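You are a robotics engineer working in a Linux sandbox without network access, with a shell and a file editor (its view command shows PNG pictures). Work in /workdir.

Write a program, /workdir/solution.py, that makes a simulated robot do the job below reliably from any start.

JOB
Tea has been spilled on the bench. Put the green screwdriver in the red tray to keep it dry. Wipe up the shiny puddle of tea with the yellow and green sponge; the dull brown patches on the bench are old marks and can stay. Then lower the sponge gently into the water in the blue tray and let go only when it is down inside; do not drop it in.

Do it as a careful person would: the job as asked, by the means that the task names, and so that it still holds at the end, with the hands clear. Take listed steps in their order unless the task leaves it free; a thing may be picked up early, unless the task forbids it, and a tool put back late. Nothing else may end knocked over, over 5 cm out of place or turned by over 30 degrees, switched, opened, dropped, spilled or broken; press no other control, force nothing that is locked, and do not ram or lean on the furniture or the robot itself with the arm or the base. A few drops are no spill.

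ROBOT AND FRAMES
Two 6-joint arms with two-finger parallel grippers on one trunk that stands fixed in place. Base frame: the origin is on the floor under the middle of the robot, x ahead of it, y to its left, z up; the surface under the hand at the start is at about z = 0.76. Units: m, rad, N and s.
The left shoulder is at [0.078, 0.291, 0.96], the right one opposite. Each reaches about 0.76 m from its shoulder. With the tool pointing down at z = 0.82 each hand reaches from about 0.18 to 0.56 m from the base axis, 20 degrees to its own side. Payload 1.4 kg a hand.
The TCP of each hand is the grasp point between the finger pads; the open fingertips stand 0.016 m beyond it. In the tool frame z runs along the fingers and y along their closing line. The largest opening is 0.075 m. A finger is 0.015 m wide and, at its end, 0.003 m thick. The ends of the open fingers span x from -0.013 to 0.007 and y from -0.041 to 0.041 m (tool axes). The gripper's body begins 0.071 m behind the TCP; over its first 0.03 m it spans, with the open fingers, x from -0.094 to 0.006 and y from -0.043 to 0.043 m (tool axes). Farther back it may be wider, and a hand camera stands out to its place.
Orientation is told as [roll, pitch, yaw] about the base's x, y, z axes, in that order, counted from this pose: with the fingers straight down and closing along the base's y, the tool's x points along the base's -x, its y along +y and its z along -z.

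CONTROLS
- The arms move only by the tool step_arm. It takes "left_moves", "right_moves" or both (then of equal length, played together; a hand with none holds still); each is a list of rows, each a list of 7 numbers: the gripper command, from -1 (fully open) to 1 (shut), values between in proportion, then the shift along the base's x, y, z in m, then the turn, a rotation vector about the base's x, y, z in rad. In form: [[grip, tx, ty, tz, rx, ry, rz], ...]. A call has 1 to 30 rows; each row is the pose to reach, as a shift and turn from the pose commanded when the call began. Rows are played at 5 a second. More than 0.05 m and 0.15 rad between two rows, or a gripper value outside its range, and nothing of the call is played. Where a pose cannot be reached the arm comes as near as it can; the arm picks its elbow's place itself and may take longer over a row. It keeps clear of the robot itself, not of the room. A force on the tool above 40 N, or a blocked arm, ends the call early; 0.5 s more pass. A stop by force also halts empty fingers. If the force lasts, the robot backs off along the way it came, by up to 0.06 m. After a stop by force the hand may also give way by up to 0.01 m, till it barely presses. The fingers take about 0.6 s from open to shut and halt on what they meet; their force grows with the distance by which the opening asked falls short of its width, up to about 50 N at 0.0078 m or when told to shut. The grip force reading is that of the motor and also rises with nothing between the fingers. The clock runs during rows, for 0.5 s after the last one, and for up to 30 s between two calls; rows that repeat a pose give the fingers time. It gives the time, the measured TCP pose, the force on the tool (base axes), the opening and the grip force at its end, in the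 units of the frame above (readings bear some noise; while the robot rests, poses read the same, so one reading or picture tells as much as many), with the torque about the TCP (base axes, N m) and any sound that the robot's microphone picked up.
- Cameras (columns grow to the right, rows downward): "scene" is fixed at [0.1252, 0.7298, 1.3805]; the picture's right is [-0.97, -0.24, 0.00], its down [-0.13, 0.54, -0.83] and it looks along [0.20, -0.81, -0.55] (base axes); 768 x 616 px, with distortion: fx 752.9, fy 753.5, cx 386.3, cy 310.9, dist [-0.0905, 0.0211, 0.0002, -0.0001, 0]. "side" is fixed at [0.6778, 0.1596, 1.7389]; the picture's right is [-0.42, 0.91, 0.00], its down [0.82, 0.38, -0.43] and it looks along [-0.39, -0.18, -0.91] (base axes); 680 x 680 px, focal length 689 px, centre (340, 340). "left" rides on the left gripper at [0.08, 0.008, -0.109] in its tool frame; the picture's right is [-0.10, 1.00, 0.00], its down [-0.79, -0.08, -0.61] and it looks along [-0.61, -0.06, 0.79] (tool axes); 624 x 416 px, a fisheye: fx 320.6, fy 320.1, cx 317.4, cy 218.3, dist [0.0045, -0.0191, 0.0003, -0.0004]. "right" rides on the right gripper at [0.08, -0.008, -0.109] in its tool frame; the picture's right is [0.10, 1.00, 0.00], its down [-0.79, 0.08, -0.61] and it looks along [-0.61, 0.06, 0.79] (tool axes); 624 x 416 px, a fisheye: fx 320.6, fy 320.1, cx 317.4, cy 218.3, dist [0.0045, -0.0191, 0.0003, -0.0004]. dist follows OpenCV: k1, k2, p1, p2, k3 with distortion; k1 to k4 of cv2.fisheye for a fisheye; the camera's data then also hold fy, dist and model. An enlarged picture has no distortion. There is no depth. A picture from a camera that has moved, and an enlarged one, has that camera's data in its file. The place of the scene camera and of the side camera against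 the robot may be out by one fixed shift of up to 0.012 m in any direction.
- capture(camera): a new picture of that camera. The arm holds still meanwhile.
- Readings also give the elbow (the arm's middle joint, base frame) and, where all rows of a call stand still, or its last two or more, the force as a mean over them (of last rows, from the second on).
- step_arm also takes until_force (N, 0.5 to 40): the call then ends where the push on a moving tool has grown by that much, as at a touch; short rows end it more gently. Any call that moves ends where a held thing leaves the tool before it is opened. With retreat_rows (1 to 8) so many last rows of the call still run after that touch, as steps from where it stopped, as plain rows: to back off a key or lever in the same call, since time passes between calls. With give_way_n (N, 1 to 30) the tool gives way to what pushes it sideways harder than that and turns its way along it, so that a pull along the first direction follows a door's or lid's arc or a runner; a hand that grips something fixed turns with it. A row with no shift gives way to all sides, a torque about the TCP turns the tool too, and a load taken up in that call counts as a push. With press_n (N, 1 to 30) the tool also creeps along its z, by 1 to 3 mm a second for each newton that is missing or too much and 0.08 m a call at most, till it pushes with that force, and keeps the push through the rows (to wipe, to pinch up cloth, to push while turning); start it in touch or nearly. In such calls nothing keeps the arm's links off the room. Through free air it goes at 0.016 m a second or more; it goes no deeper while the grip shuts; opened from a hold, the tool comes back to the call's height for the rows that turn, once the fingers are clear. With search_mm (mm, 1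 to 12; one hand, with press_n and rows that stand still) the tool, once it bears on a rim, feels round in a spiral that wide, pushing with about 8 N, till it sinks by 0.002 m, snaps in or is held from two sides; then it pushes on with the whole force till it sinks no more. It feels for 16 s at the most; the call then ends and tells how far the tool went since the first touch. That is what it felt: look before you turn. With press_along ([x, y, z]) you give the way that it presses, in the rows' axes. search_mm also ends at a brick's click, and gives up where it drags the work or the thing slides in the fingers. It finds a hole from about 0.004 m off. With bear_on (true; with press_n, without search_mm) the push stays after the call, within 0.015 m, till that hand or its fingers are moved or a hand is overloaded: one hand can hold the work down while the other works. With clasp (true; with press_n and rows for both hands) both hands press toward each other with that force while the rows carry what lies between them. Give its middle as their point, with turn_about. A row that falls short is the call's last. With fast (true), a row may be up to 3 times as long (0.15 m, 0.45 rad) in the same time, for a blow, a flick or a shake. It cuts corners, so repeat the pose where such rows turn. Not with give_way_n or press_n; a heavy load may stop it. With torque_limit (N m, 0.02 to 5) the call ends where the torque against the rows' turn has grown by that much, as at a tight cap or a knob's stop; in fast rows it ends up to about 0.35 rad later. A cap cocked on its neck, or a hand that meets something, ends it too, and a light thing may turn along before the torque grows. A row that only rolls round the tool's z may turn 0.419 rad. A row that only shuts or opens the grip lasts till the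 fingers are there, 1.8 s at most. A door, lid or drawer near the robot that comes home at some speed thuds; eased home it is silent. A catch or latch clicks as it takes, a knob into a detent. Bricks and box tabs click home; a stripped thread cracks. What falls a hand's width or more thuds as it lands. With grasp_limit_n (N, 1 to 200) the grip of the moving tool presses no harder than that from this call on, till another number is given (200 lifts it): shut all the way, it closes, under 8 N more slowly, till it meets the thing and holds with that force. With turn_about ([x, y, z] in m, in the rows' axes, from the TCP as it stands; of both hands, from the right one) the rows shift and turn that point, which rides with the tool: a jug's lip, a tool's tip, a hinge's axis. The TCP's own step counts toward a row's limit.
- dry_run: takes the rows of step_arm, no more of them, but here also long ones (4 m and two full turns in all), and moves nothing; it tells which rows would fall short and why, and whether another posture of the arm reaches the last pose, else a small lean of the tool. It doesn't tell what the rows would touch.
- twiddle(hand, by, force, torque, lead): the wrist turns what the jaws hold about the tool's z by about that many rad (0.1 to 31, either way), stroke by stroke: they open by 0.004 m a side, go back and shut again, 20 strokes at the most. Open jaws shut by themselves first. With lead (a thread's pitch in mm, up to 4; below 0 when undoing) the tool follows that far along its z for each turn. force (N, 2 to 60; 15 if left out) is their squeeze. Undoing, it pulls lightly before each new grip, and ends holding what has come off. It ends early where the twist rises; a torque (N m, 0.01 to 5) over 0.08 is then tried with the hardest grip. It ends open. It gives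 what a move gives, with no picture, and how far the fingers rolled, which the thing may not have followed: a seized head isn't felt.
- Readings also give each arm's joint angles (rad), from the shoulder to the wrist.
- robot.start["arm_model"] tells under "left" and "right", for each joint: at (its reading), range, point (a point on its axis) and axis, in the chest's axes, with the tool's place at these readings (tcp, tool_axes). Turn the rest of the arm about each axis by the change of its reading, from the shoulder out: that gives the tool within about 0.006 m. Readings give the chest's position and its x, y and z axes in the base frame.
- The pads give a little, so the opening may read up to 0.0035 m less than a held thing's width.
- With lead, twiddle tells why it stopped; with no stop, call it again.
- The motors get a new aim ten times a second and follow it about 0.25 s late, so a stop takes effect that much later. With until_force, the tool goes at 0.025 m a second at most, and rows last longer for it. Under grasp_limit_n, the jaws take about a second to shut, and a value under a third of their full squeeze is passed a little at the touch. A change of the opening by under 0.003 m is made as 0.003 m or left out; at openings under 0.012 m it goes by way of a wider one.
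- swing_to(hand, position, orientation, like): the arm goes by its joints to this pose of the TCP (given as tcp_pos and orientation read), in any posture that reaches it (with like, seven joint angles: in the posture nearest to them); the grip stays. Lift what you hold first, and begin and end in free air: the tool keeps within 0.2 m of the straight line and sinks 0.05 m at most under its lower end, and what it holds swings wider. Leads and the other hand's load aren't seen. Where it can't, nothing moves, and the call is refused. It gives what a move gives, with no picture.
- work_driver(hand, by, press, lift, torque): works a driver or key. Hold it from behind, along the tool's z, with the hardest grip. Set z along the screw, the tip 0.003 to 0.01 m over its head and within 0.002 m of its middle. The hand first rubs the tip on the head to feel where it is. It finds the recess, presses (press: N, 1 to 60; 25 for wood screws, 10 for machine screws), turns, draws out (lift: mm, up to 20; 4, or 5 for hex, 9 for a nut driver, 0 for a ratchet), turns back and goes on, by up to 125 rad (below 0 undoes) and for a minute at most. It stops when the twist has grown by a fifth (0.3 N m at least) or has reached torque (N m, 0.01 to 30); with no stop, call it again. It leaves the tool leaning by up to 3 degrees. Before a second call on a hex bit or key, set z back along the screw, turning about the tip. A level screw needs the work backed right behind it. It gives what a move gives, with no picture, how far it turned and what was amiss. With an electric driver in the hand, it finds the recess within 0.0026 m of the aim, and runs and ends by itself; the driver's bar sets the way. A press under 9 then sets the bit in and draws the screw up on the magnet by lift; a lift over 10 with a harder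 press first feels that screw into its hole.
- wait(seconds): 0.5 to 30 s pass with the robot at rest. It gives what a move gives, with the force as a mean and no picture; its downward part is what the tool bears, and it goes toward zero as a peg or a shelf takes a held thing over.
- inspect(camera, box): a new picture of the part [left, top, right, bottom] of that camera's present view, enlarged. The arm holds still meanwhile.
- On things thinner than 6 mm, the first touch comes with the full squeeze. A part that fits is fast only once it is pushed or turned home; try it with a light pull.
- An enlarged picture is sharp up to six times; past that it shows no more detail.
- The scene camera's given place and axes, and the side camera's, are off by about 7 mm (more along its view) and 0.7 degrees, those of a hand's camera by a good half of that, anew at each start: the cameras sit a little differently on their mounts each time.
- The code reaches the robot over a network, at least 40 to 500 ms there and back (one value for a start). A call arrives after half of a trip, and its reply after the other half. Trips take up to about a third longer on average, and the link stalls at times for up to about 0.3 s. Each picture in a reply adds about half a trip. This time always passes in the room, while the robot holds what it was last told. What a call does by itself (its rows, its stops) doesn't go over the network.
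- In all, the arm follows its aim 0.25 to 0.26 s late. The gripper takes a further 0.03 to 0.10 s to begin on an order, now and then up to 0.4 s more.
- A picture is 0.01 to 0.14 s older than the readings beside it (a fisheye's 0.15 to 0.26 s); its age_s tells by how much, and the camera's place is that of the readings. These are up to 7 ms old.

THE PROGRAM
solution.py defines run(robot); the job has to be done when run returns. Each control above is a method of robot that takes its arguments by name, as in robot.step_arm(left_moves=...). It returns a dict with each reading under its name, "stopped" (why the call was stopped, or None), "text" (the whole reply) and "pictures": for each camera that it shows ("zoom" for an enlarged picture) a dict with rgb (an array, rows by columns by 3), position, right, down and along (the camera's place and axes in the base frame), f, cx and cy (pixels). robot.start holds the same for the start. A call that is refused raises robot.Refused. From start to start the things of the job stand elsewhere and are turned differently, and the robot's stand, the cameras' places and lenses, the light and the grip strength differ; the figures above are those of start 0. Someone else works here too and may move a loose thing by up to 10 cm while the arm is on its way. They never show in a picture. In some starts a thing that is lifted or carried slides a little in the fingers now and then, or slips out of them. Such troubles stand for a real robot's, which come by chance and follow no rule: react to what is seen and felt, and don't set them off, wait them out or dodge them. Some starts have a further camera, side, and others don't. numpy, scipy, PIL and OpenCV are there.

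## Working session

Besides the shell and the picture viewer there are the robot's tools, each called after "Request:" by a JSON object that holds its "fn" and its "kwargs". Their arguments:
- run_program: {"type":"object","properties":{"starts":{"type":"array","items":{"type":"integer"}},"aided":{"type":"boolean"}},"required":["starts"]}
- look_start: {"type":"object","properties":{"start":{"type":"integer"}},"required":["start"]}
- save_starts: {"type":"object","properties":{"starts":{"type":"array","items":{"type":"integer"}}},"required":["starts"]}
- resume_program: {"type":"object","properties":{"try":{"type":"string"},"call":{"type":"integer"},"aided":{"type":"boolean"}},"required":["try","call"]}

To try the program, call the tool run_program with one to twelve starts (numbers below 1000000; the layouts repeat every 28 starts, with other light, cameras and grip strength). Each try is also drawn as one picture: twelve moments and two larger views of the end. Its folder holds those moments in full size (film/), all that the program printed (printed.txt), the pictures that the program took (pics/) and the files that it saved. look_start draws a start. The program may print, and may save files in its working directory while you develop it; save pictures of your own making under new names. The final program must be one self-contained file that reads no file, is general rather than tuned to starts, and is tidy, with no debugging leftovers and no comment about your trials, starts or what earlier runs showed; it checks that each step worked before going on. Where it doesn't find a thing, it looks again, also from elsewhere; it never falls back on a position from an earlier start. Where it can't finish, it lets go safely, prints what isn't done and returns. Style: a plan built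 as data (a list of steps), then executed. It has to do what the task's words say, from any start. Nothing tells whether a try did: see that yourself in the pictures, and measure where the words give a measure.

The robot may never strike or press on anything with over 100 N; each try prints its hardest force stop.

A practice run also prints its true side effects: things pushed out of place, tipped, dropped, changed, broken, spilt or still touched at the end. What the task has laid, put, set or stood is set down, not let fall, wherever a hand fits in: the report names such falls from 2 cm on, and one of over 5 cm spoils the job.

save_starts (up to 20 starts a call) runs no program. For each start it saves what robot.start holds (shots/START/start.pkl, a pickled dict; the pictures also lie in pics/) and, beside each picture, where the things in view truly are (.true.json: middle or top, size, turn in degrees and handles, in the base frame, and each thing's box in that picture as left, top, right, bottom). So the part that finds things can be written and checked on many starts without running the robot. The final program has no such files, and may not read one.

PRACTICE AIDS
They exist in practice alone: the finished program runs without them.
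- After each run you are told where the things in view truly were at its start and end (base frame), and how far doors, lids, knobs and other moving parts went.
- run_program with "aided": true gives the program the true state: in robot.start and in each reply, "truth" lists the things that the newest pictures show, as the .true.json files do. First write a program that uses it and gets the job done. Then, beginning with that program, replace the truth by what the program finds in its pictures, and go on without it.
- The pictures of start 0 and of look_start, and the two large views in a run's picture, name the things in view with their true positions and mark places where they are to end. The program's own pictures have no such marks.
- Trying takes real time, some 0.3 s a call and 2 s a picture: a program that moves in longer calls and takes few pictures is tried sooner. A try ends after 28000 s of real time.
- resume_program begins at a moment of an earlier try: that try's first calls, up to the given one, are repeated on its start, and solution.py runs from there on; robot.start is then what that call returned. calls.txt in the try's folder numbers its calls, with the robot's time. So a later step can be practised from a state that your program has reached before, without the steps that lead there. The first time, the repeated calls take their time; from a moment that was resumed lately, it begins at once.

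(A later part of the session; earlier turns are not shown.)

```bash
cd /workdir && cat src/g_job.py
```

```text
# ------------------------------------------------------------------ the job

PARKED = {"left": frame((0.29, 0.35, 0.97), (0, 0, -0.5)) @ DOWN,
          "right": frame((0.29, -0.33, 0.97), (0, 0, 0.6)) @ DOWN}
LOOKOUTS = [(hand, frame((x, side * y, 0.98), (0, 0, side * yaw)) @ DOWN)
            for x, y, yaw in ((0.36, 0.08, -0.3), (0.50, 0.20, 0.0), (0.30, 0.22, 0.0), (0.42, 0.42, 0.3))
            for hand, side in (("left", 1), ("right", -1))]
GRIP_FORCE = {"screwdriver": 35, "sponge": 7}
HELD_WIDTH = {"screwdriver": (0.009, 0.024), "sponge": (0.015, 0.07)}
TRAVEL_HEIGHT = BENCH + 0.11
LIGHT_TOUCH = {"press_n": 2, "press_along": [0, 0, -1]}


def apart(pose, other, shift, turn):
    """Whether two poses differ by more than this shift or this turn."""
    return (np.linalg.norm(pose[:3, 3] - other[:3, 3]) > shift
            or np.linalg.norm(turn_of(pose @ np.linalg.inv(other))) > turn)


class Job:
    """The robot's skills.  Each checks its own outcome and raises Setback if that is not as meant."""

    def __init__(self, robot):
        self.robot = robot
        self.world = World()
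        self.arms = {hand: Arm(robot, hand, self.world) for hand in HANDS}
        self.fixed = [name for name in ("scene", "side") if name in robot.start["pictures"]]
        self.puddle = self.tea = self.watched = None
        self.clutter = np.ones(Surface.GRID.shape, bool)
        self.views = {}
        self.take_in(robot.start["pictures"])

    # -- looking

    def take_in(self, pictures):
        self.views = {name: View(name, picture) for name, picture in pictures.items() if name in self.world.slot}
        for name, view in self.views.items():
            arm = self.arms.get(name)
            if arm:
                if arm.grip == -1 and arm.width > FULL_OPENING - 0.001:
                    arm.mount.learn(view, arm.reading)
                view.given[:3, 3] += arm.reading[:3, :3] @ arm.mount.shift
                view.pivot = arm.reading[:3, 3]
                self.world.hand_moved(name, np.linalg.norm(arm.joints - arm.joints_at_look))
                arm.joints_at_look = arm.joints
            else:
                view.hide(np.vstack([arm.balls() for arm in self.arms.values()]))
            view.pose = view.corrected(self.world.error(name))
            for holder in self.arms.values():
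                if holder.load:
                    view.blank(carry(holder.pose @ holder.hold, grid_of(*np.outer(SIZE[holder.load], [-0.5, 0.5]))))
        held = [arm.load for arm in self.arms.values()]
        self.world.update(list(self.views.values()), [thing for thing in SIZE if thing not in held])

    def look(self, *hands):
        """New pictures from the fixed cameras and from these hands."""
        self.take_in({name: self.robot.capture(camera=name)["pictures"][name] for name in [*self.fixed, *hands]})

    def search(self, found, what):
        """Looks from one place after another, with the free hands, until found() is true."""
        if found():
            return
        self.look(*HANDS)
        for hand, lookout in LOOKOUTS:
            if found():
                return
            arm = self.arms[hand]
            self.park(self.other(arm))
            if arm.load is None and arm.can_follow([lookout]):
                self.travel(arm, lookout)
                self.look(hand)
        if not found():
            raise Setback("cannot see the " + what)

    def find(self, *things):
        for thing in things:
            self.search(lambda: thing in self.world.known, thing)

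    def lies_home(self, thing):
        return thing in self.world.known and self.world.tray_at(self.world.pose(thing)[:2, 3]) == HOME[thing]

    # -- moving

    def other(self, arm):
        return self.arms[HANDS[1 - HANDS.index(arm.hand)]]

    def check(self, arm, stop=None):
        """Raises if the hand has lost its load or its move was stopped."""
        if arm.load and not (HELD_WIDTH[arm.load][0] < arm.width < HELD_WIDTH[arm.load][1] and arm.squeeze > 1):
            thing, arm.load = arm.load, None
            raise Setback("the %s is not in the fingers" % thing)
        if stop:
            raise Setback("the %s hand was stopped (%s)" % (arm.hand, stop))

    def move(self, arm, *goals, **options):
        self.check(arm, arm.move(*goals, **options))

    def travel(self, arm, goal):
        """Takes an empty hand to the goal, over everything on the bench."""
        def lifted(pose):
            return raised(pose, max(TRAVEL_HEIGHT - pose[2, 3], 0))
        self.move(arm, lifted(arm.pose), lifted(goal), goal)

    def park(self, arm):
        if arm.load is None and arm.miss(PARKED[arm.hand]) > 0.03:
            arm.open_to(FULL_OPENING)
            self.travel(arm, PARKED[arm.hand])

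    def height_of_load(self, arm):
        return carry(arm.pose @ arm.hold, BODY[arm.load])[:, 2].min() - BENCH

    def lift(self, arm):
        """Raises the load until it clears the trays' rims."""
        for _ in range(2):
            missing = CARRY_GAP - self.height_of_load(arm)
            if missing > 0.015:
                first = [arm.unloaded()] if missing > CARRY_GAP - 0.02 else []
                self.move(arm, *first, raised(arm.pose, missing), pace=0.015)

    def bring_over(self, arm, goal):
        """Takes the load to just over the goal, or higher after a long way, on which the arm sags unseen."""
        far = np.linalg.norm(arm.pose[:2, 3] - goal[:2, 3]) > 0.03
        if far:
            self.lift(arm)
        self.move(arm, raised(goal, CARRY_GAP if far else HOVER_GAP), pace=0.025 if far else 0.012)

    def touch_down(self, arm, goal, tolerance=0.02):
        """Lets the hand creep down until it bears on something, which must be at the goal's height."""
        for _ in range(3):
            before = arm.pose[2, 3]
            rows = int(np.clip((before - goal[2, 3]) / 0.003 + 5, 5, 22))
            self.check(arm, arm.play([arm.pose] * rows, **LIGHT_TOUCH))
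            if arm.pose[2, 3] < goal[2, 3] - 0.004 or arm.pose[2, 3] > before - 0.002:
                break
        if arm.pose[2, 3] > goal[2, 3] + tolerance:
            raise Setback("the %s hand met something on the way down" % arm.hand)

    def stroke(self, arm, start, end):
        """Drags the load over the bench with a light touch.  The soft arm lags: that is made up, then eased off."""
        def drag(*shifts):
            self.move(arm, *[frame((*shift, 0)) @ arm.pose for shift in shifts], pace=0.009, **LIGHT_TOUCH)

        self.touch_down(arm, start)
        drag(end[:2, 3] - arm.pose[:2, 3])
        lag = end[:2, 3] - arm.pose[:2, 3]
        drag(lag, lag, lag, -0.1 * (end - start)[:2, 3])
        self.lift(arm)

    def let_go(self, arm, opening):
        """Opens the fingers, takes the weight off them and draws them back."""
        arm.open_to(opening)
        arm.load = None
        arm.work_fingers(4)
        ways = ((0, 0), (0.025, 0.015), (0.04, 0.06))
        self.move(arm, *[raised(backed(arm.unloaded(), back), up) for back, up in ways], pace=0.012)

    def set_aside(self, arm):
        """Sets the load down on a free part of the bench, near where it was taken from."""
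        thing, shifts = arm.load, grid_of(np.arange(-0.3, 0.31, 0.02), np.arange(-0.3, 0.31, 0.02), [0])
        places = frame(shifts) @ arm.taken_from
        tools, body = places @ np.linalg.inv(arm.hold), carry(places, BODY[thing])
        free = np.minimum(clearance(self.world, body), hand_clearance(self.world, tools, FULL_OPENING, thing)) > 0.01
        free &= within_reach(arm, tools) & ~grown(self.clutter | self.tea, 6)[Surface.GRID.cell(body)].any(1)
        free &= [self.world.tray_at(place[:2, 3]) is None for place in places]
        index, _ = best_reachable(arm, tools, np.where(free, 20 * np.linalg.norm(shifts, axis=1), np.inf))
        goal = arm.taken_from @ np.linalg.inv(arm.hold) if index is None else tools[index]
        self.bring_over(arm, goal)
        self.set_down(arm)

    def set_down(self, arm):
        """Lowers the load, where it is, until it rests on something, and lets go."""
        self.touch_down(arm, raised(arm.pose, -self.height_of_load(arm)), np.inf)
        self.let_go(arm, RELEASE_OPENING[arm.load])

    def recover(self):
        """After a setback: lifts the hands clear and takes a fresh look.

        A load that has met with two setbacks may have slid in the fingers; it is set aside, to be taken anew.
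        """
        for arm in self.arms.values():
            if arm.load:
                arm.setbacks += 1
                self.lift(arm)
                if arm.setbacks > 1:
                    self.set_aside(arm)
            elif arm.pose[2, 3] < TRAVEL_HEIGHT - 0.03:
                self.let_go(arm, arm.width + 0.012)
            self.park(arm)
        self.look(*HANDS)

    # -- taking things

    def take(self, thing):
        """The arm that holds the thing, which is picked up first if need be."""
        for arm in self.arms.values():
            if arm.load == thing:
                return arm
        arm, grasp = self.approach(thing)
        self.line_up(arm, thing, grasp)
        self.straddle(arm, thing, grasp)
        arm.taken_from = self.world.pose(thing)
        arm.hold = np.linalg.inv(grasp)
        arm.hold[[0, 2], 3] = (np.linalg.inv(arm.pose) @ arm.taken_from)[[0, 2], 3]
        arm.open_to(0)
        arm.work_fingers(8, grasp_limit_n=GRIP_FORCE[thing])
        arm.load, arm.setbacks = thing, 0
        self.world.forget(thing)
        self.check(arm)
        self.lift(arm)
        self.look(arm.hand)
        return arm

    def approach(self, thing):
        """Brings the best suited hand over the thing, until a look from there confirms the choice."""
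        def wiping(arm, grasp):
            wet = thing == "sponge" and self.tea.any()
            return choose_strokes(self.world, arm, grasp, self.tea, self.clutter)[1] / 4 if wet else 0.0

        arm = grasp = None
        for _ in range(5):
            self.find(thing, HOME[thing])
            if arm and not apart(arm.pose, backed(self.world.pose(thing) @ grasp, 0.09), 0.025, 0.25):
                return arm, grasp
            arm, grasp = choose_grasp(self.world, self.arms.values(), thing, HOME[thing], wiping)
            if arm is None:
                raise Setback("neither hand can take the %s to the %s" % (thing, HOME[thing]))
            self.park(self.other(arm))
            arm.open_to(FULL_OPENING)
            self.travel(arm, backed(self.world.pose(thing) @ grasp, 0.09))
            self.look(arm.hand)
        raise Setback("the %s does not stay where it is seen" % thing)

    def offset(self, arm, thing, tool, leeway):
        """Looks how far, along its own axes, the hand is from a pose by the thing, which must not have moved."""
        before = self.world.pose(thing)
        self.look(arm.hand)
        if thing not in self.world.known or apart(self.world.pose(thing), before, *leeway):
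            raise Setback("the %s has moved" % thing)
        return np.abs((np.linalg.inv(arm.pose) @ self.world.pose(thing) @ tool)[:3, 3])

    def line_up(self, arm, thing, grasp):
        """Brings the open fingers just over the thing, with the same room on either side of it."""
        over = backed_up(grasp, SIZE[thing][2] - TIP_GAP[thing] + 0.013)
        openings = (FULL_OPENING, *OPENINGS[thing])
        arm.open_to(widest_opening(self.world, self.world.pose(thing) @ over, thing, openings))
        for tolerance in (0.0015, 0.0015, 0.0018, 0.0021, 0.0025):
            place = self.world.pose(thing)
            self.move(arm, arm.run_up(place @ over, place @ grasp), place @ over, pace=0.02)
            if (self.offset(arm, thing, over, (0.025, 0.3)) < [0.006, tolerance, 0.008]).all():
                return
        raise Setback("the fingers do not line up with the %s" % thing)

    def straddle(self, arm, thing, grasp):
        """Lowers the fingers around the thing.  The sponge tips if one catches on it, so there they go by stages."""
        if thing == "screwdriver":
            tool = self.world.pose(thing) @ grasp
            arm.open_to(widest_opening(self.world, tool, thing, OPENINGS[thing]))
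            arm.work_fingers()
            arm.move(backed(tool, 0.004), pace=0.008, until_force=18)
            self.touch_down(arm, tool, 0.009)
            return
        for height in (0.012, 0, 0, 0):
            arm.move(self.world.pose(thing) @ backed_up(grasp, height), pace=0.008, until_force=18)
            if (self.offset(arm, thing, grasp, (0.0025, 0.06)) < [0.008, 0.007, 0.005]).all():
                return
        raise Setback("the fingers do not get around the %s" % thing)

    # -- the steps of the plan

    def survey(self):
        surface = Surface()

        def puddle_found():
            surface.add(self.views.values())
            self.puddle = surface.puddle()
            return self.puddle is not None

        for arm in self.arms.values():
            self.park(arm)
        self.look(*HANDS)
        self.search(puddle_found, "puddle")
        self.tea = self.puddle
        marked = ~surface.clean() & ~grown(self.puddle, 3)
        self.watched = grown(self.puddle, 2) | (grown(self.puddle, 20) & ~grown(marked, 4))
        self.clutter = surface.clutter()
        self.find(*SIZE)
        for thing in HOME:
            local = carry(np.linalg.inv(self.world.pose(thing)), Surface.GRID.at(BENCH))
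            self.clutter &= box_distance(local, SIZE[thing]) > 0.012

    def put_away(self, thing):
        """Lays the thing in its tray.  One that has slipped in by itself is taken up and laid anew, if a hand fits."""
        tray, world = HOME[thing], self.world
        if self.lies_home(thing) and choose_grasp(world, self.arms.values(), thing, tray)[0] is None:
            print("The %s lies in the %s where no hand fits; it is left there." % (thing, tray))
            return
        arm = self.take(thing)
        goal = self.hover(arm, tray)
        self.touch_down(arm, goal)
        self.look(arm.hand)
        body = carry(np.linalg.inv(world.pose(tray)) @ arm.pose @ arm.hold, BODY[thing])
        if tray not in world.known or box_distance(body, TRAY).max() > 0:
            raise Setback("the %s is not inside the %s" % (thing, tray))
        self.let_go(arm, RELEASE_OPENING[thing])
        self.look(arm.hand)
        self.park(arm)
        self.look(*HANDS)
        self.find(thing, tray)
        if not self.lies_home(thing):
            raise Setback("the %s does not lie in the %s" % (thing, tray))

    def hover(self, arm, tray):
        """Brings the load just over its place in the tray, looking as it goes; gives the tool's pose for that place."""
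        thing, world = arm.load, self.world
        planned = goal = cost = None
        for _ in range(6):
            self.find(tray)
            if planned is None or apart(world.pose(tray), planned, 0.012, 0.1) or arm.strain([goal])[0] > cost + 1:
                planned = world.pose(tray)
                tool, cost = choose_laying(world, arm, thing, tray, np.linalg.inv(arm.hold))
                if tool is None:
                    self.set_aside(arm)
                    raise Setback("the %s is out of reach with this grasp" % tray)
                in_tray = np.linalg.inv(planned) @ tool
            goal = world.pose(tray) @ in_tray
            gap = np.clip(arm.pose[2, 3] - goal[2, 3], HOVER_GAP - 0.01, HOVER_GAP + 0.01)
            if not apart(arm.pose, raised(goal, gap), 0.008, 0.08):
                break
            self.bring_over(arm, goal)
            self.look(arm.hand)
        return goal

    def wipe_up(self, thing):
        arm = self.take(thing)
        for _ in range(4):
            strokes = self.plan_strokes(arm)
            for start, end in strokes:
                self.bring_over(arm, start)
                self.stroke(arm, start, end)
            left = self.tea_left(arm, frame((end - start)[:3, 3] / 2) @ start)
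            self.tea = grown(left, 4)
            if not left.any():
                return
        raise Setback("some tea stays on the bench")

    def plan_strokes(self, arm):
        """Plans the strokes and brings the sponge over their start; plans anew if a tray has moved meanwhile."""
        for _ in range(3):
            trays = [self.world.pose(tray) for tray in TRAYS]
            strokes, _ = choose_strokes(self.world, arm, np.linalg.inv(arm.hold), self.tea, self.clutter)
            if strokes is None:
                self.set_aside(arm)
                raise Setback("the tea is out of reach with this grasp")
            self.bring_over(arm, strokes[0, 0])
            self.look(arm.hand)
            if not any(apart(self.world.pose(tray), before, 0.008, 0.1) for tray, before in zip(TRAYS, trays)):
                return strokes
        raise Setback("the trays do not stay where they are seen")

    def tea_left(self, arm, tool):
        """Holds the sponge to one side of the wiped place, then to another, until all of it has been seen."""
        angles = np.arange(12) * np.pi / 6
        shifts = 0.14 * np.c_[np.cos(angles), np.sin(angles), np.zeros(12)]
        asides = frame(shifts) @ tool
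        rims = carry(np.linalg.inv(self.world.pose("red tray")) @ asides @ arm.hold, BODY["sponge"])
        over_red = box_distance(rims, TRAY).min(1) < 0
        outward = np.sign(shifts[:, 1] * PARKED[arm.hand][1, 3])
        costs = over_red - np.abs(shifts @ tool[:3, 1]) / 0.14 - 0.1 * outward
        held_up = raised(asides, CARRY_GAP)
        usable = (arm.strain(held_up) < 2.5) & (hand_clearance(self.world, held_up, SPONGE[1], "sponge") > 0.02)
        surface = Surface()
        for index in [i for i in np.argsort(costs) if usable[i]][:5]:
            if arm.can_follow([held_up[index]]):
                self.bring_over(arm, asides[index])
                self.look(*HANDS)
                surface.add(self.views.values())
                if (surface.seen[grown(self.puddle, 2)] > 0.3).mean() > 0.99:
                    return surface.amber() & self.watched
        raise Setback("cannot see the wiped place")

    def withdraw(self):
        for arm in self.arms.values():
            self.park(arm)
        for thing in HOME:
            if not self.lies_home(thing):
                self.put_away(thing)

    def give_up(self):
        """Sets down whatever is still held, in its tray if it can, and draws the hands clear."""
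        for arm in self.arms.values():
            for action, argument in ((self.put_away, arm.load), (self.set_aside, arm), (self.set_down, arm)):
                if arm.load:
                    attempt(self, action, [argument], 1)
        attempt(self, self.recover, [], 2)


# ------------------------------------------------------------------ the plan

PLAN = [
    ("find the things and the puddle", Job.survey, []),
    ("put the screwdriver in the red tray", Job.put_away, ["screwdriver"]),
    ("look the bench over again", Job.survey, []),
    ("wipe up the tea with the sponge", Job.wipe_up, ["sponge"]),
    ("lower the sponge into the water in the blue tray", Job.put_away, ["sponge"]),
    ("draw the hands clear and check the trays", Job.withdraw, []),
]


def attempt(job, action, arguments, tries):
    """Whether the action worked, in so many tries.  A picture that cannot be made sense of counts as a setback."""
    for number in range(tries):
        try:
            if number:
                job.recover()
            action(*arguments)
            return True
        except (Setback, job.robot.Refused, ValueError, IndexError, cv2.error) as setback:
            print("Setback:", setback)
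    return False


def report_undone(job, steps):
    for words, action, arguments in steps:
        if not (action is Job.put_away and job.lies_home(*arguments)):
            print("Not done:", words)


def run(robot):
    job = Job(robot)
    for number, (words, action, arguments) in enumerate(PLAN):
        if not attempt(job, action, [job, *arguments], 6):
            job.give_up()
            report_undone(job, PLAN[number:])
            return
        print("Done:", words)
```

```bash
cd /workdir && cat runs/027_start65/dev.txt | cut -c1-220 | head -150; ls runs/027_start65
```

```text
FAULT {'catch': 0.007, 'noside': 1}
  look #0 red:sl e0,1,-0 | blu:srl e1,2,0 | spo:sl e-1,3,0 | scr:srl e-2,-0,1 | lE [1.8 0.6 1.5] [-1.  5.  5.] | rE [-4.6  3.4 -0.2] [-2. -6. -1.]
   #1 t3.8 l x7  p[0.2913, 0.3448, 0.9646] F[3.2, -0.5, 1.1] w0.075 g0.0  
   #2 t6.4 r x9  p[0.2901, -0.3239, 0.9699] F[2.2, 1.0, 1.5] w0.075 g0.0  
  look #5 red:slr e1,1,-0 | blu:sl e1,2,0 | spo:sl e-1,3,0 | scr:sr e-1,-1,1 | lE [1.4 1.1 1.3] [-2.  4.  5.] | rE [0.4 4.3 0.3] [-4.  1.  4.]
Done: find the things and the puddle
   #9 t13.8 r x12  p[0.3197, -0.32, 0.8537] F[-0.1, 1.0, 1.8] w0.075 g0.1  
  look #11 red:s e1,1,-0 | blu:s e2,2,0 | spo:s e-0,2,0 | scr:sr e-2,-3,1 | rE [ 1.3  2.6 -0.1] [-1. 11. -4.]
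   #12 t17.3 r x5  p[0.312, -0.3046, 0.8089] F[0.2, 0.1, 2.6] w0.075 g0.3  
  look #14 red:s e1,1,-0 | blu:s e2,2,0 | spo:s e-0,2,0 | scr:sr e-1,-3,1 | rE [ 1.8  2.5 -0.3] [-1. 13. -7.]
   #15 t20.8 r x3  p[0.3117, -0.3044, 0.8078] F[-1.0, -1.7, 1.7] w0.036 g0.1  
   #16 t23.0 r x6 {'until_force': 18} p[0.3119, -0.2873, 0.7871] F[-0.6, -0.9, 0.9] w0.036 g0.0  
   #17 t25.1 r x6 {'press_n': 2, 'press_along': [0, 0, -1]} p[0.3126, -0.2872, 0.7796] F[-0.4, 0.2, 2.1] w0.036 g0.1  
   #18 t28.1 r x8 {'grasp_limit_n': 35} p[0.313, -0.2867, 0.7792] F[-1.0, -0.2, 1.8] w0.017 g31.9  
   #19 t30.8 r x9  p[0.3058, -0.2863, 0.8581] F[0.8, -0.2, -2.7] w0.017 g32.3  
  look #21 red:s e1,1,0 | blu:s e2,2,0 | spo:s e-0,3,0 | rE [ 1.7  2.4 -0.2] [-1. 13. -6.] | held est [ 0.305 -0.237  0.847] tilt [0. 1.] true [0.306, -0.234, 0.846] [0.838, 0.854] 1
   #22 t37.1 r x19  p[0.6116, -0.0243, 0.8776] F[-12.8, -7.0, -2.1] w0.017 g32.1  
  look #24 red:sr e0,1,0 | blu:s e0,3,1 | spo:s e-2,2,1 | rE [-3.1  4.9  0.5] [  1. -11. -17.] | held est [ 0.649 -0.034  0.858] tilt [4. 7.] true [0.663, -0.036, 0.853] [0.841, 0.866] 6
   #25 t40.6 r x6  p[0.6016, -0.0028, 0.8341] F[7.2, 3.4, -0.9] w0.017 g31.6  
  look #27 red:sr e-0,2,0 | blu:s e-0,3,1 | spo:s e-2,2,1 | rE [-3.2  5.   0.4] [  2. -12. -19.] | held est [ 0.639 -0.014  0.813] tilt [ 4. 10.] true [0.653, -0.016, 0.807] [0.794, 0.821] 9
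   #28 t46.2 r x16 {'press_n': 2, 'press_along': [0, 0, -1]} p[0.6053, 0.0003, 0.8046] F[-0.8, -0.4, 1.9] w0.017 g31.0  
   #29 t48.4 r x7 {'press_n': 2, 'press_along': [0, 0, -1]} p[0.61, 0.0026, 0.8025] F[-1.7, -1.1, 2.9] w0.017 g31.8  
   #30 t50.5 r x6 {'press_n': 2, 'press_along': [0, 0, -1]} p[0.6131, 0.0043, 0.8025] F[-4.3, -2.2, 5.6] w0.017 g31.9  
  look #32 red:s e-0,2,0 | blu:s e-0,3,1 | spo:s e-2,2,1 | rE [-3.2  4.9  0.4] [  2. -11. -18.] | held est [ 0.651 -0.007  0.784] tilt [ 8. 13.] true [0.667, -0.009, 0.781] [0.763, 0.799] 13
   #33 t53.9 r x4  p[0.6135, 0.0049, 0.8024] F[-6.4, -3.4, 4.0] w0.03 g0.2  
   #34 t57.3 r x13  p[0.5839, -0.0042, 0.89] F[1.9, -0.1, -1.5] w0.03 g0.1  
  look #36 red:sr e-0,2,0 | blu:sr e-1,3,1 | spo:s e-3,3,1 | scr:sr e2,1,2 | rE [-3.3  5.   0.5] [  2. -10. -20.]
   #37 t62.7 r x14  p[0.2921, -0.3159, 1.001] F[3.4, 0.7, 1.4] w0.075 g0.1  
  look #40 red:slr e-0,1,0 | blu:sl e-1,3,1 | spo:sl e-3,2,1 | scr:slr e-1,1,2 | lE [1.4 1.1 1.6] [-6.  3.  5.] | rE [1.2 4.3 1.2] [ 1. -4. -4.]
Done: put the screwdriver in the red tray
  look #43 red:slr e-0,2,0 | blu:sl e-1,4,1 | spo:sl e-3,2,1 | scr:slr e-3,1,2 | lE [1.4 1.1 1.6] [-6.  4.  5.] | rE [1.  4.6 1. ] [ 1. -3. -1.]
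Done: look the bench over again
   #47 t71.6 r x3  p[0.2853, -0.328, 0.9741] F[0.8, 0.1, 0.4] w0.075 g0.0  
   #48 t75.1 l x13  p[0.3367, 0.1919, 0.8576] F[-1.1, 2.0, 2.0] w0.075 g0.1  
  look #50 red:s e-0,2,0 | blu:s e-1,4,1 | spo:sl e-3,3,0 | scr:s e-3,1,1 | lE [0.8 0.5 1.8] [-1.  5.  2.]
   #51 t78.6 l x5  p[0.3599, 0.2053, 0.8236] F[-1.3, -0.7, 1.6] w0.075 g0.0  
  look #53 red:s e-1,2,0 | blu:s e-1,4,1 | spo:sl e-3,3,1 | scr:s e-3,1,1 | lE [0.7 0.  1.8] [-2.  4.  1.]
   #54 t82.6 l x7  p[0.3595, 0.2076, 0.818] F[-2.8, 1.0, 1.4] w0.075 g0.1  
  look #56 red:s e-1,2,0 | blu:s e-1,4,1 | spo:sl e-3,3,1 | scr:s e-3,1,1 | lE [ 0.9 -0.2  1.7] [-2.  3.  1.]
   #57 t86.5 l x7  p[0.3548, 0.2101, 0.8209] F[-0.9, 0.4, 2.2] w0.075 g0.1  
  look #59 red:s e-1,2,0 | blu:s e-1,4,1 | spo:sl e-3,3,1 | scr:s e-3,1,1 | lE [ 1.1 -0.5  1.7] [-2.  3.  2.]
   #60 t90.4 l x7  p[0.3593, 0.2073, 0.8211] F[0.3, -1.2, 1.2] w0.075 g0.0  
  look #62 red:s e-1,2,0 | blu:s e-1,4,1 | spo:sl e-3,3,1 | scr:s e-3,1,1 | lE [ 1.3 -0.9  1.7] [-2.  4.  2.]
INJECT catch [-0.004   0.0058 -0.0001]
   #63 t94.4 l x6 {'until_force': 18} p[0.3669, 0.22, 0.7989] F[-2.6, -0.6, 3.3] w0.075 g0.0  
  look #65 red:s e-1,2,0 | blu:s e-1,4,1 | spo:s e-5,3,-1 | scr:s e-3,1,1 | lE [ 1.3 -0.9  1.6] [-2.  4.  2.]
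   #66 t98.0 l x5 {'until_force': 18} p[0.3736, 0.2262, 0.7838] F[-2.8, 0.7, 1.7] w0.075 g0.0  
  look #68 red:s e-1,2,0 | blu:s e-1,4,1 | spo:s e3,-3,7 | scr:s e-3,1,1 | lE [ 1.3 -0.8  1.6] [-2.  4.  2.]
Setback: the sponge has moved
   #69 t101.4 l x4  p[0.3738, 0.2263, 0.7839] F[-3.6, 0.5, 0.8] w0.075 g0.1  
   #70 t104.7 l x12  p[0.3623, 0.2107, 0.8869] F[0.5, 0.8, -2.1] w0.075 g0.1  
   #71 t108.1 l x13  p[0.2937, 0.3416, 0.9742] F[0.7, -0.2, -0.3] w0.075 g0.0  
  look #74 red:slr e-1,2,0 | blu:sl e-1,4,1 | spo:l e5,-4,2 | scr:slr e-3,2,1 | lE [1.1 0.2 1.7] [-7.  4. -1.] | rE [1.  4.9 0.8] [ 1. -2. -0.]
   #77 t115.7 l x13  p[0.3644, 0.1822, 0.8625] F[-1.7, 3.1, 0.2] w0.075 g0.0  
  look #79 red:s e-1,2,0 | blu:s e-1,4,1 | spo:s e2,-3,3 | scr:sl e-3,1,1 | lE [ 1.1 -0.3  1.9] [-8.  5.  0.]
   #80 t119.3 l x5  p[0.3923, 0.1883, 0.8234] F[-1.7, -0.3, 1.5] w0.075 g0.1  
  look #82 red:s e-1,2,0 | blu:s e-1,4,1 | spo:s e0,-3,4 | scr:s e-3,1,1 | lE [ 1.1 -0.3  1.9] [-9.  5.  0.]
   #83 t123.3 l x7  p[0.384, 0.1893, 0.8239] F[-0.9, -0.1, 2.7] w0.075 g0.0  
  look #85 red:s e-2,4,0 | blu:s e-3,5,1 | spo: e-5,-1,4 | scr:s e-5,3,1 | lE [-0.   1.5  2.1] [31. -7. -3.]
   #86 t127.5 l x8  p[0.3418, 0.2033, 0.8239] F[-0.2, 0.2, 1.3] w0.075 g0.1  
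  look #88 red:s e-2,4,0 | blu:s e-3,5,1 | spo: e-5,-1,4 | scr:s e-5,3,1 | lE [-0.   1.4  2.1] [30. -6. -3.]
   #89 t131.4 l x6 {'until_force': 18} p[0.3539, 0.2153, 0.8019] F[-0.2, -0.4, 1.5] w0.075 g0.0  
  look #91 red:s e-2,4,0 | blu:s e-3,5,1 | spo:s e-5,-4,5 | scr:s e-5,2,1 | lE [-0.   1.5  2.1] [30. -6. -3.]
   #92 t135.0 l x4 {'until_force': 18} p[0.3603, 0.2212, 0.791] F[-1.0, -1.1, 2.2] w0.075 g0.0  
  look #94 red:s e-2,4,0 | blu:s e-3,5,1 | spo:s e-4,-4,7 | scr:s e-5,2,1 | lE [-0.   1.4  2.1] [29. -6. -2.]
   #95 t142.5 l x8 {'grasp_limit_n': 7} p[0.36, 0.2216, 0.79] F[-2.6, 0.1, 1.9] w0.0263 g5.0  
   #96 t144.9 l x8  p[0.3578, 0.2243, 0.87] F[0.8, -0.7, -2.2] w0.0263 g4.8  
  look #98 red:s e-2,4,0 | blu:s e-3,5,1 | scr:sl e-5,3,1 | lE [0.3 1.9 1.8] [27. -6. -3.] | held est [0.401 0.232 0.854] tilt [-1.  1.] true [0.401, 0.244, 0.872] 0.905 
   #99 t149.7 l x9  p[0.369, 0.064, 0.8805] F[-2.5, 2.6, 1.1] w0.0263 g4.9  
  look #101 red:s e-2,4,0 | blu:s e-3,5,1 | scr:s e-5,3,1 | lE [0.3 1.8 1.7] [26. -6. -3.] | held est [0.416 0.058 0.865] tilt [ 1. -0.] true [0.415, 0.055, 0.882] 0.916 
   #102 t153.3 l x6  p[0.3744, 0.057, 0.8463] F[-0.1, 0.0, 1.7] w0.0263 g4.7  
   #103 t158.5 l x22 {'press_n': 2, 'press_along': [0, 0, -1]} p[0.3774, 0.0537, 0.7876] F[-1.5, 0.5, 4.4] w0.0263 g5.4  
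   #104 t160.4 l x5 {'press_n': 2, 'press_along': [0, 0, -1]} p[0.3782, 0.053, 0.7859] F[-0.6, 1.0, 6.3] w0.0263 g4.9  
   #105 t163.8 l x13 {'press_n': 2, 'press_along': [0, 0, -1]} p[0.3757, -0.0345, 0.7839] F[-2.3, 6.4, 4.5] w0.0263 g4.2  
   #106 t165.9 l x6 {'press_n': 2, 'press_along': [0, 0, -1]} p[0.3777, -0.0352, 0.7796] F[-0.5, -2.9, 4.4] w0.0263 g4.5  
   #107 t168.5 l x9  p[0.3641, -0.0271, 0.8539] F[-1.4, 1.9, -2.5] w0.0263 g4.2  
   #108 t170.2 l x4  p[0.364, -0.0287, 0.8778] F[0.3, 1.0, -2.1] w0.0263 g4.0  
   #109 t172.2 l x6  p[0.3904, 0.0592, 0.8809] F[3.5, -3.9, -0.4] w0.0263 g4.4  
   #110 t177.5 l x22 {'press_n': 2, 'press_along': [0, 0, -1]} p[0.3921, 0.0581, 0.8212] F[0.0, -1.2, 2.4] w0.0263 g4.6  
   #111 t181.2 l x14 {'press_n': 2, 'press_along': [0, 0, -1]} p[0.3951, 0.0554, 0.7863] F[-1.8, 0.5, 3.3] w0.0263 g4.1  
   #112 t184.8 l x14 {'press_n': 2, 'press_along': [0, 0, -1]} p[0.3979, -0.0346, 0.783] F[-4.2, 8.0, 4.2] w0.0261 g4.5  
   #113 t186.9 l x6 {'press_n': 2, 'press_along': [0, 0, -1]} p[0.3999, -0.0352, 0.779] F[-0.6, -1.8, 4.7] w0.0263 g4.6  
   #114 t189.5 l x9  p[0.3858, -0.0273, 0.8517] F[0.6, 0.0, -2.3] w0.0261 g4.8  
   #115 t191.2 l x4  p[0.3858, -0.0278, 0.8773] F[-0.1, -0.1, -1.4] w0.0261 g4.1  
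   #117 t194.4 l x10  p[0.3922, 0.1454, 0.8825] F[2.5, -3.1, -0.5] w0.0261 g4.1  
  look #120 red:slr e-2,3,0 | blu:s e-2,5,1 | scr:sr e-5,3,1 | lE [-0.2  0.8  0.1] [ 19.  -4. -12.] | rE [0.9 5.1 0.7] [-0. -0.  1.] | held est [0.432 0.141 0.859] tilt [ 1. -1.] true [0.439, 0.137, 0.886] 0.92 
   #121 t198.8 l x4  p[0.369, 0.11, 0.8845] F[2.1, -1.8, -0.9] w0.0261 g4.8  
  look #123 red:s e-2,3,0 | blu:s e-2,5,1 | scr:s e-5,2,1 | lE [-0.2  0.8  0.1] [ 18.  -4. -11.] | held est [0.408 0.101 0.861] tilt [ 0. -0.] true [0.414, 0.094, 0.887] 0.921 
   #124 t202.3 l x5  p[0.3688, 0.1058, 0.8575] F[-0.4, 0.4, 1.5] w0.0261 g4.4  
   #125 t207.5 l x22 {'press_n': 2, 'press_along': [0, 0, -1]} p[0.3704, 0.1046, 0.7902] F[-0.2, 0.3, 3.1] w0.0261 g4.6  
   #126 t211.4 l x15 {'press_n': 2, 'press_along': [0, 0, -1]} p[0.3502, 0.0024, 0.783] F[-1.0, 4.7, 4.2] w0.0261 g4.1  
   #127 t213.4 l x6 {'press_n': 2, 'press_along': [0, 0, -1]} p[0.3513, 0.0016, 0.7803] F[-1.4, -0.2, 5.3] w0.0231 g5.7  
   #128 t216.2 l x10  p[0.3373, 0.0122, 0.8627] F[-0.2, -0.5, -2.0] w0.0231 g5.4  
   #129 t217.9 l x4  p[0.3372, 0.0113, 0.8848] F[0.4, 0.0, -2.7] w0.0231 g5.0  
   #130 t220.2 l x7  p[0.3791, 0.1025, 0.8901] F[2.4, -3.7, -0.6] w0.0231 g5.3  
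   #131 t225.5 l x22 {'press_n': 2, 'press_along': [0, 0, -1]} p[0.3806, 0.1021, 0.8284] F[-0.9, -0.3, 2.2] w0.0231 g6.0  
   #132 t229.1 l x14 {'press_n': 2, 'press_along': [0, 0, -1]} p[0.3836, 0.1002, 0.7883] F[-1.5, 0.0, 3.5] w0.0231 g5.8  
   #133 t233.0 l x15 {'press_n': 2, 'press_along': [0, 0, -1]} p[0.3594, 0.0025, 0.7825] F[-0.9, 3.8, 4.9] w0.0231 g5.4  
   #134 t235.1 l x6 {'press_n': 2, 'press_along': [0, 0, -1]} p[0.3617, 0.0025, 0.7796] F[-0.6, 0.3, 6.0] w0.0231 g5.9  
   #135 t237.9 l x10  p[0.3452, 0.0126, 0.8618] F[-0.2, 0.9, -2.4] w0.0231 g5.6  
   #136 t239.6 l x4  p[0.3458, 0.0122, 0.8849] F[-0.4, 0.1, -1.5] w0.0231 g5.4  
   #138 t242.8 l x10  p[0.4314, 0.17, 0.8896] F[-1.9, -0.2, -1.4] w0.0231 g5.3  
  look #141 red:slr e-1,3,0 | blu:sl e-1,4,1 | scr:sr e-4,2,1 | lE [0.6 1.1 2.1] [-4.  4. -1.] | rE [0.8 5.3 0.7] [ 1. -1.  2.] | held est [0.448 0.17  0.876] tilt [-0.  0.] true [0.476, 0.152, 0.893] 0.929 
Done: wipe up the tea with the sponge
   #142 t248.3 l x12  p[0.6733, 0.203, 0.8892] F[-11.8, 1.4, -1.6] w0.0231 g5.1  
  look #144 red:sl e-1,3,0 | blu:sl e-1,4,1 | scr:sl e-3,1,1 | lE [0.1 1.5 2.2] [-4.  2. -4.] | held est [0.69  0.198 0.875] tilt [ 7. -1.] true [0.714, 0.179, 0.896] 0.936 
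   #145 t252.0 l x6  p[0.6699, 0.2058, 0.8532] F[-1.2, -0.9, 2.0] w0.0231 g5.5  
  look #147 red:sl e-1,3,0 | blu:sl e-1,4,1 | scr:s e-3,2,1 | lE [0.1 1.7 2.3] [-4.  2. -4.] | held est [0.687 0.201 0.839] tilt [ 6. -0.] true [0.711, 0.18, 0.86] 0.9 
   #148 t259.1 l x22 {'press_n': 2, 'press_along': [0, 0, -1]} p[0.6745, 0.2055, 0.7928] F[4.5, -0.4, 2.2] w0.0231 g6.0  
  look #150 red:s e-1,3,0 | blu:s e-1,4,1 | scr:s e-3,2,1 | lE [0.1 1.7 2.3] [-4.  2. -4.] | held est [0.692 0.201 0.779] tilt [7. 0.] true [0.715, 0.181, 0.8] 0.839 
   #151 t262.9 l x4  p[0.6728, 0.2062, 0.7896] F[-0.9, -0.1, 3.3] w0.075 g0.0  
   #152 t266.3 l x13  p[0.6492, 0.2158, 0.8853] F[0.0, -0.6, -2.2] w0.075 g0.1  
  look #154 red:sl e-1,3,0 | blu:sl e-2,4,1 | scr:sl e-3,1,1 | lE [0.  1.8 2.2] [-5.  2. -5.]
   #155 t271.5 l x12  p[0.2972, 0.3459, 0.9876] F[3.0, -0.1, 1.9] w0.075 g0.1  
  look #158 red:slr e-1,2,0 | blu:sl e-1,4,1 | scr:slr e-3,2,1 | lE [0.9 0.6 1.7] [-5.  3. -0.] | rE [0.8 5.4 0.7] [ 1. -0.  3.]
  look #161 red:slr e-1,3,0 | blu:sl e-1,4,1 | scr:slr e-3,2,1 | lE [1.  0.7 1.7] [-6.  3.  1.] | rE [0.8 5.5 0.6] [ 1. -0.  4.]
   #163 t279.4 l x9  p[0.3667, 0.0822, 0.9828] F[0.1, 0.7, 0.8] w0.075 g0.1  
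  look #165 red:sl e-1,3,0 | blu:sl e-1,4,1 | scr:sl e-3,2,1 | lE [ 2.  -0.1  1.7] [-3.  7.  4.]
   #166 t283.8 l x9  p[0.2941, 0.3369, 0.9638] F[4.3, -1.1, 0.7] w0.075 g0.0  
   #168 t286.8 r x9  p[0.3573, -0.0818, 0.9754] F[-4.2, -3.8, -2.0] w0.075 g0.1  
  look #170 red:sr e-1,3,0 | blu:sr e-1,5,1 | scr:sr e-3,3,0 | rE [-3.2  4.3  0.2] [ -1. -12.   2.]
   #171 t291.2 r x9  p[0.2941, -0.3186, 0.9676] F[2.7, 1.1, 0.9] w0.075 g0.1  
   dry left hand would fall short: row 6, 7 (row 6: joint 4 at its end (1 is at the shoulder); short by 0.032 m and 0.07 rad; no clear posture reaches the last pose from here; it does with the tool turned by
   dry right hand would fall short: row 6 (row 6: joint 4 at its end (1 is at the shoulder); short by 0.023 m and 0.052 rad; no clear posture reaches the last pose from here; it does with the tool turned by 
   #175 t294.3 l x6  p[0.3007, 0.214, 0.9762] F[-3.1, 1.0, -3.2] w0.075 g0.1  
  look #177 red:sl e-1,3,0 | blu:sl e-1,5,1 | scr:s e-3,2,0 | lE [1.8 0.5 1.9] [-4.  7.  4.]
   #178 t298.1 l x6  p[0.2943, 0.3414, 0.9656] F[0.8, -0.5, -0.7] w0.075 g0.0  
   #180 t300.6 r x7  p[0.2981, -0.2072, 0.977] F[-0.1, -0.6, 0.0] w0.075 g0.0  
  look #182 red:sr e-1,3,0 | blu:s e-1,5,1 | scr:s e-4,2,0 | rE [-1.8  4.8  0.9] [-1. -8.  3.]
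   #183 t304.6 r x7  p[0.2941, -0.3206, 0.966] F[3.4, 0.6, 1.5] w0.075 g0.2  
   #185 t307.6 l x9  p[0.422, 0.4134, 0.9783] F[-6.0, -2.8, -2.4] w0.075 g0.1  
  look #187 red:sl e-1,3,0 | blu:sl e-1,5,1 | scr:sl e-3,2,1 | lE [1.  1.3 1.5] [-5.  3.  4.]
   #188 t312.1 l x9  p[0.2949, 0.3479, 0.9646] F[3.7, 0.1, 1.3] w0.075 g0.1  
   #190 t315.2 r x10  p[0.4169, -0.413, 0.9798] F[-5.0, 1.7, -1.8] w0.075 g0.1  
  look #192 red:sr e-1,3,0 | blu:s e-1,5,1 | scr:sr e-4,3,1 | rE [2.  4.7 1. ] [2. 4. 5.]
Setback: cannot see the sponge
   #193 t319.8 r x10  p[0.2885, -0.3368, 0.9627] F[2.5, -1.3, 0.7] w0.075 g0.1  
  look #196 red:slr e-1,3,0 | blu:sl e-1,5,1 | scr:slr e-3,2,0 | lE [1.3 1.1 1.8] [-6.  5.  5.] | rE [0.8 5.2 0.2] [2. 4. 2.]
  look #199 red:slr e-1,3,0 | blu:sl e-1,5,1 | scr:slr e-4,2,0 | lE [1.4 1.  1.9] [-6.  5.  5.] | rE [0.7 5.2 0.1] [2. 5. 2.]
   #201 t327.9 l x10  p[0.3649, 0.0751, 0.9743] F[-4.1, 3.4, -2.2] w0.075 g0.0  
  look #203 red:sl e-1,3,0 | blu:sl e-1,5,1 | scr:sl e-3,3,1 | lE [1.8 0.2 1.6] [-3.  9.  5.]
   #204 t332.2 l x9  p[0.2973, 0.3446, 0.9646] F[3.8, -0.4, 1.2] w0.075 g0.0  
   #206 t335.2 r x9  p[0.3582, -0.0859, 0.977] F[-4.7, -3.9, -2.0] w0.075 g0.1  
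  look #208 red:sr e-1,4,0 | blu:sr e-1,5,1 | scr:sr e-3,3,0 | rE [-3.2  4.3  0.2] [ -1. -10.   3.]
   #209 t339.6 r x9  p[0.2939, -0.3169, 0.9686] F[0.2, 1.3, -1.1] w0.075 g0.1  
   dry left hand would fall short: row 6, 7 (row 6: joint 4 at its end (1 is at the shoulder); short by 0.033 m and 0.07 rad; no clear posture reaches the last pose from here; it does with the tool turned by
   dry right hand would fall short: row 6 (row 6: joint 4 at its end (1 is at the shoulder); short by 0.023 m and 0.052 rad; no clear posture reaches the last pose from here; it does with the tool turned by 
   #213 t342.6 l x6  p[0.2999, 0.2118, 0.9781] F[-1.2, 2.1, -0.9] w0.075 g0.2  
  look #215 red:sl e-1,4,0 | blu:sl e-1,5,0 | scr:s e-4,3,0 | lE [1.8 0.6 1.7] [-4.  9.  4.]
   #216 t346.4 l x6  p[0.2955, 0.3384, 0.9635] F[4.6, -0.9, 2.5] w0.075 g0.0  
calls.txt
dev.txt
film
film.png
log.pkl
pics
printed.txt
solution.py
```

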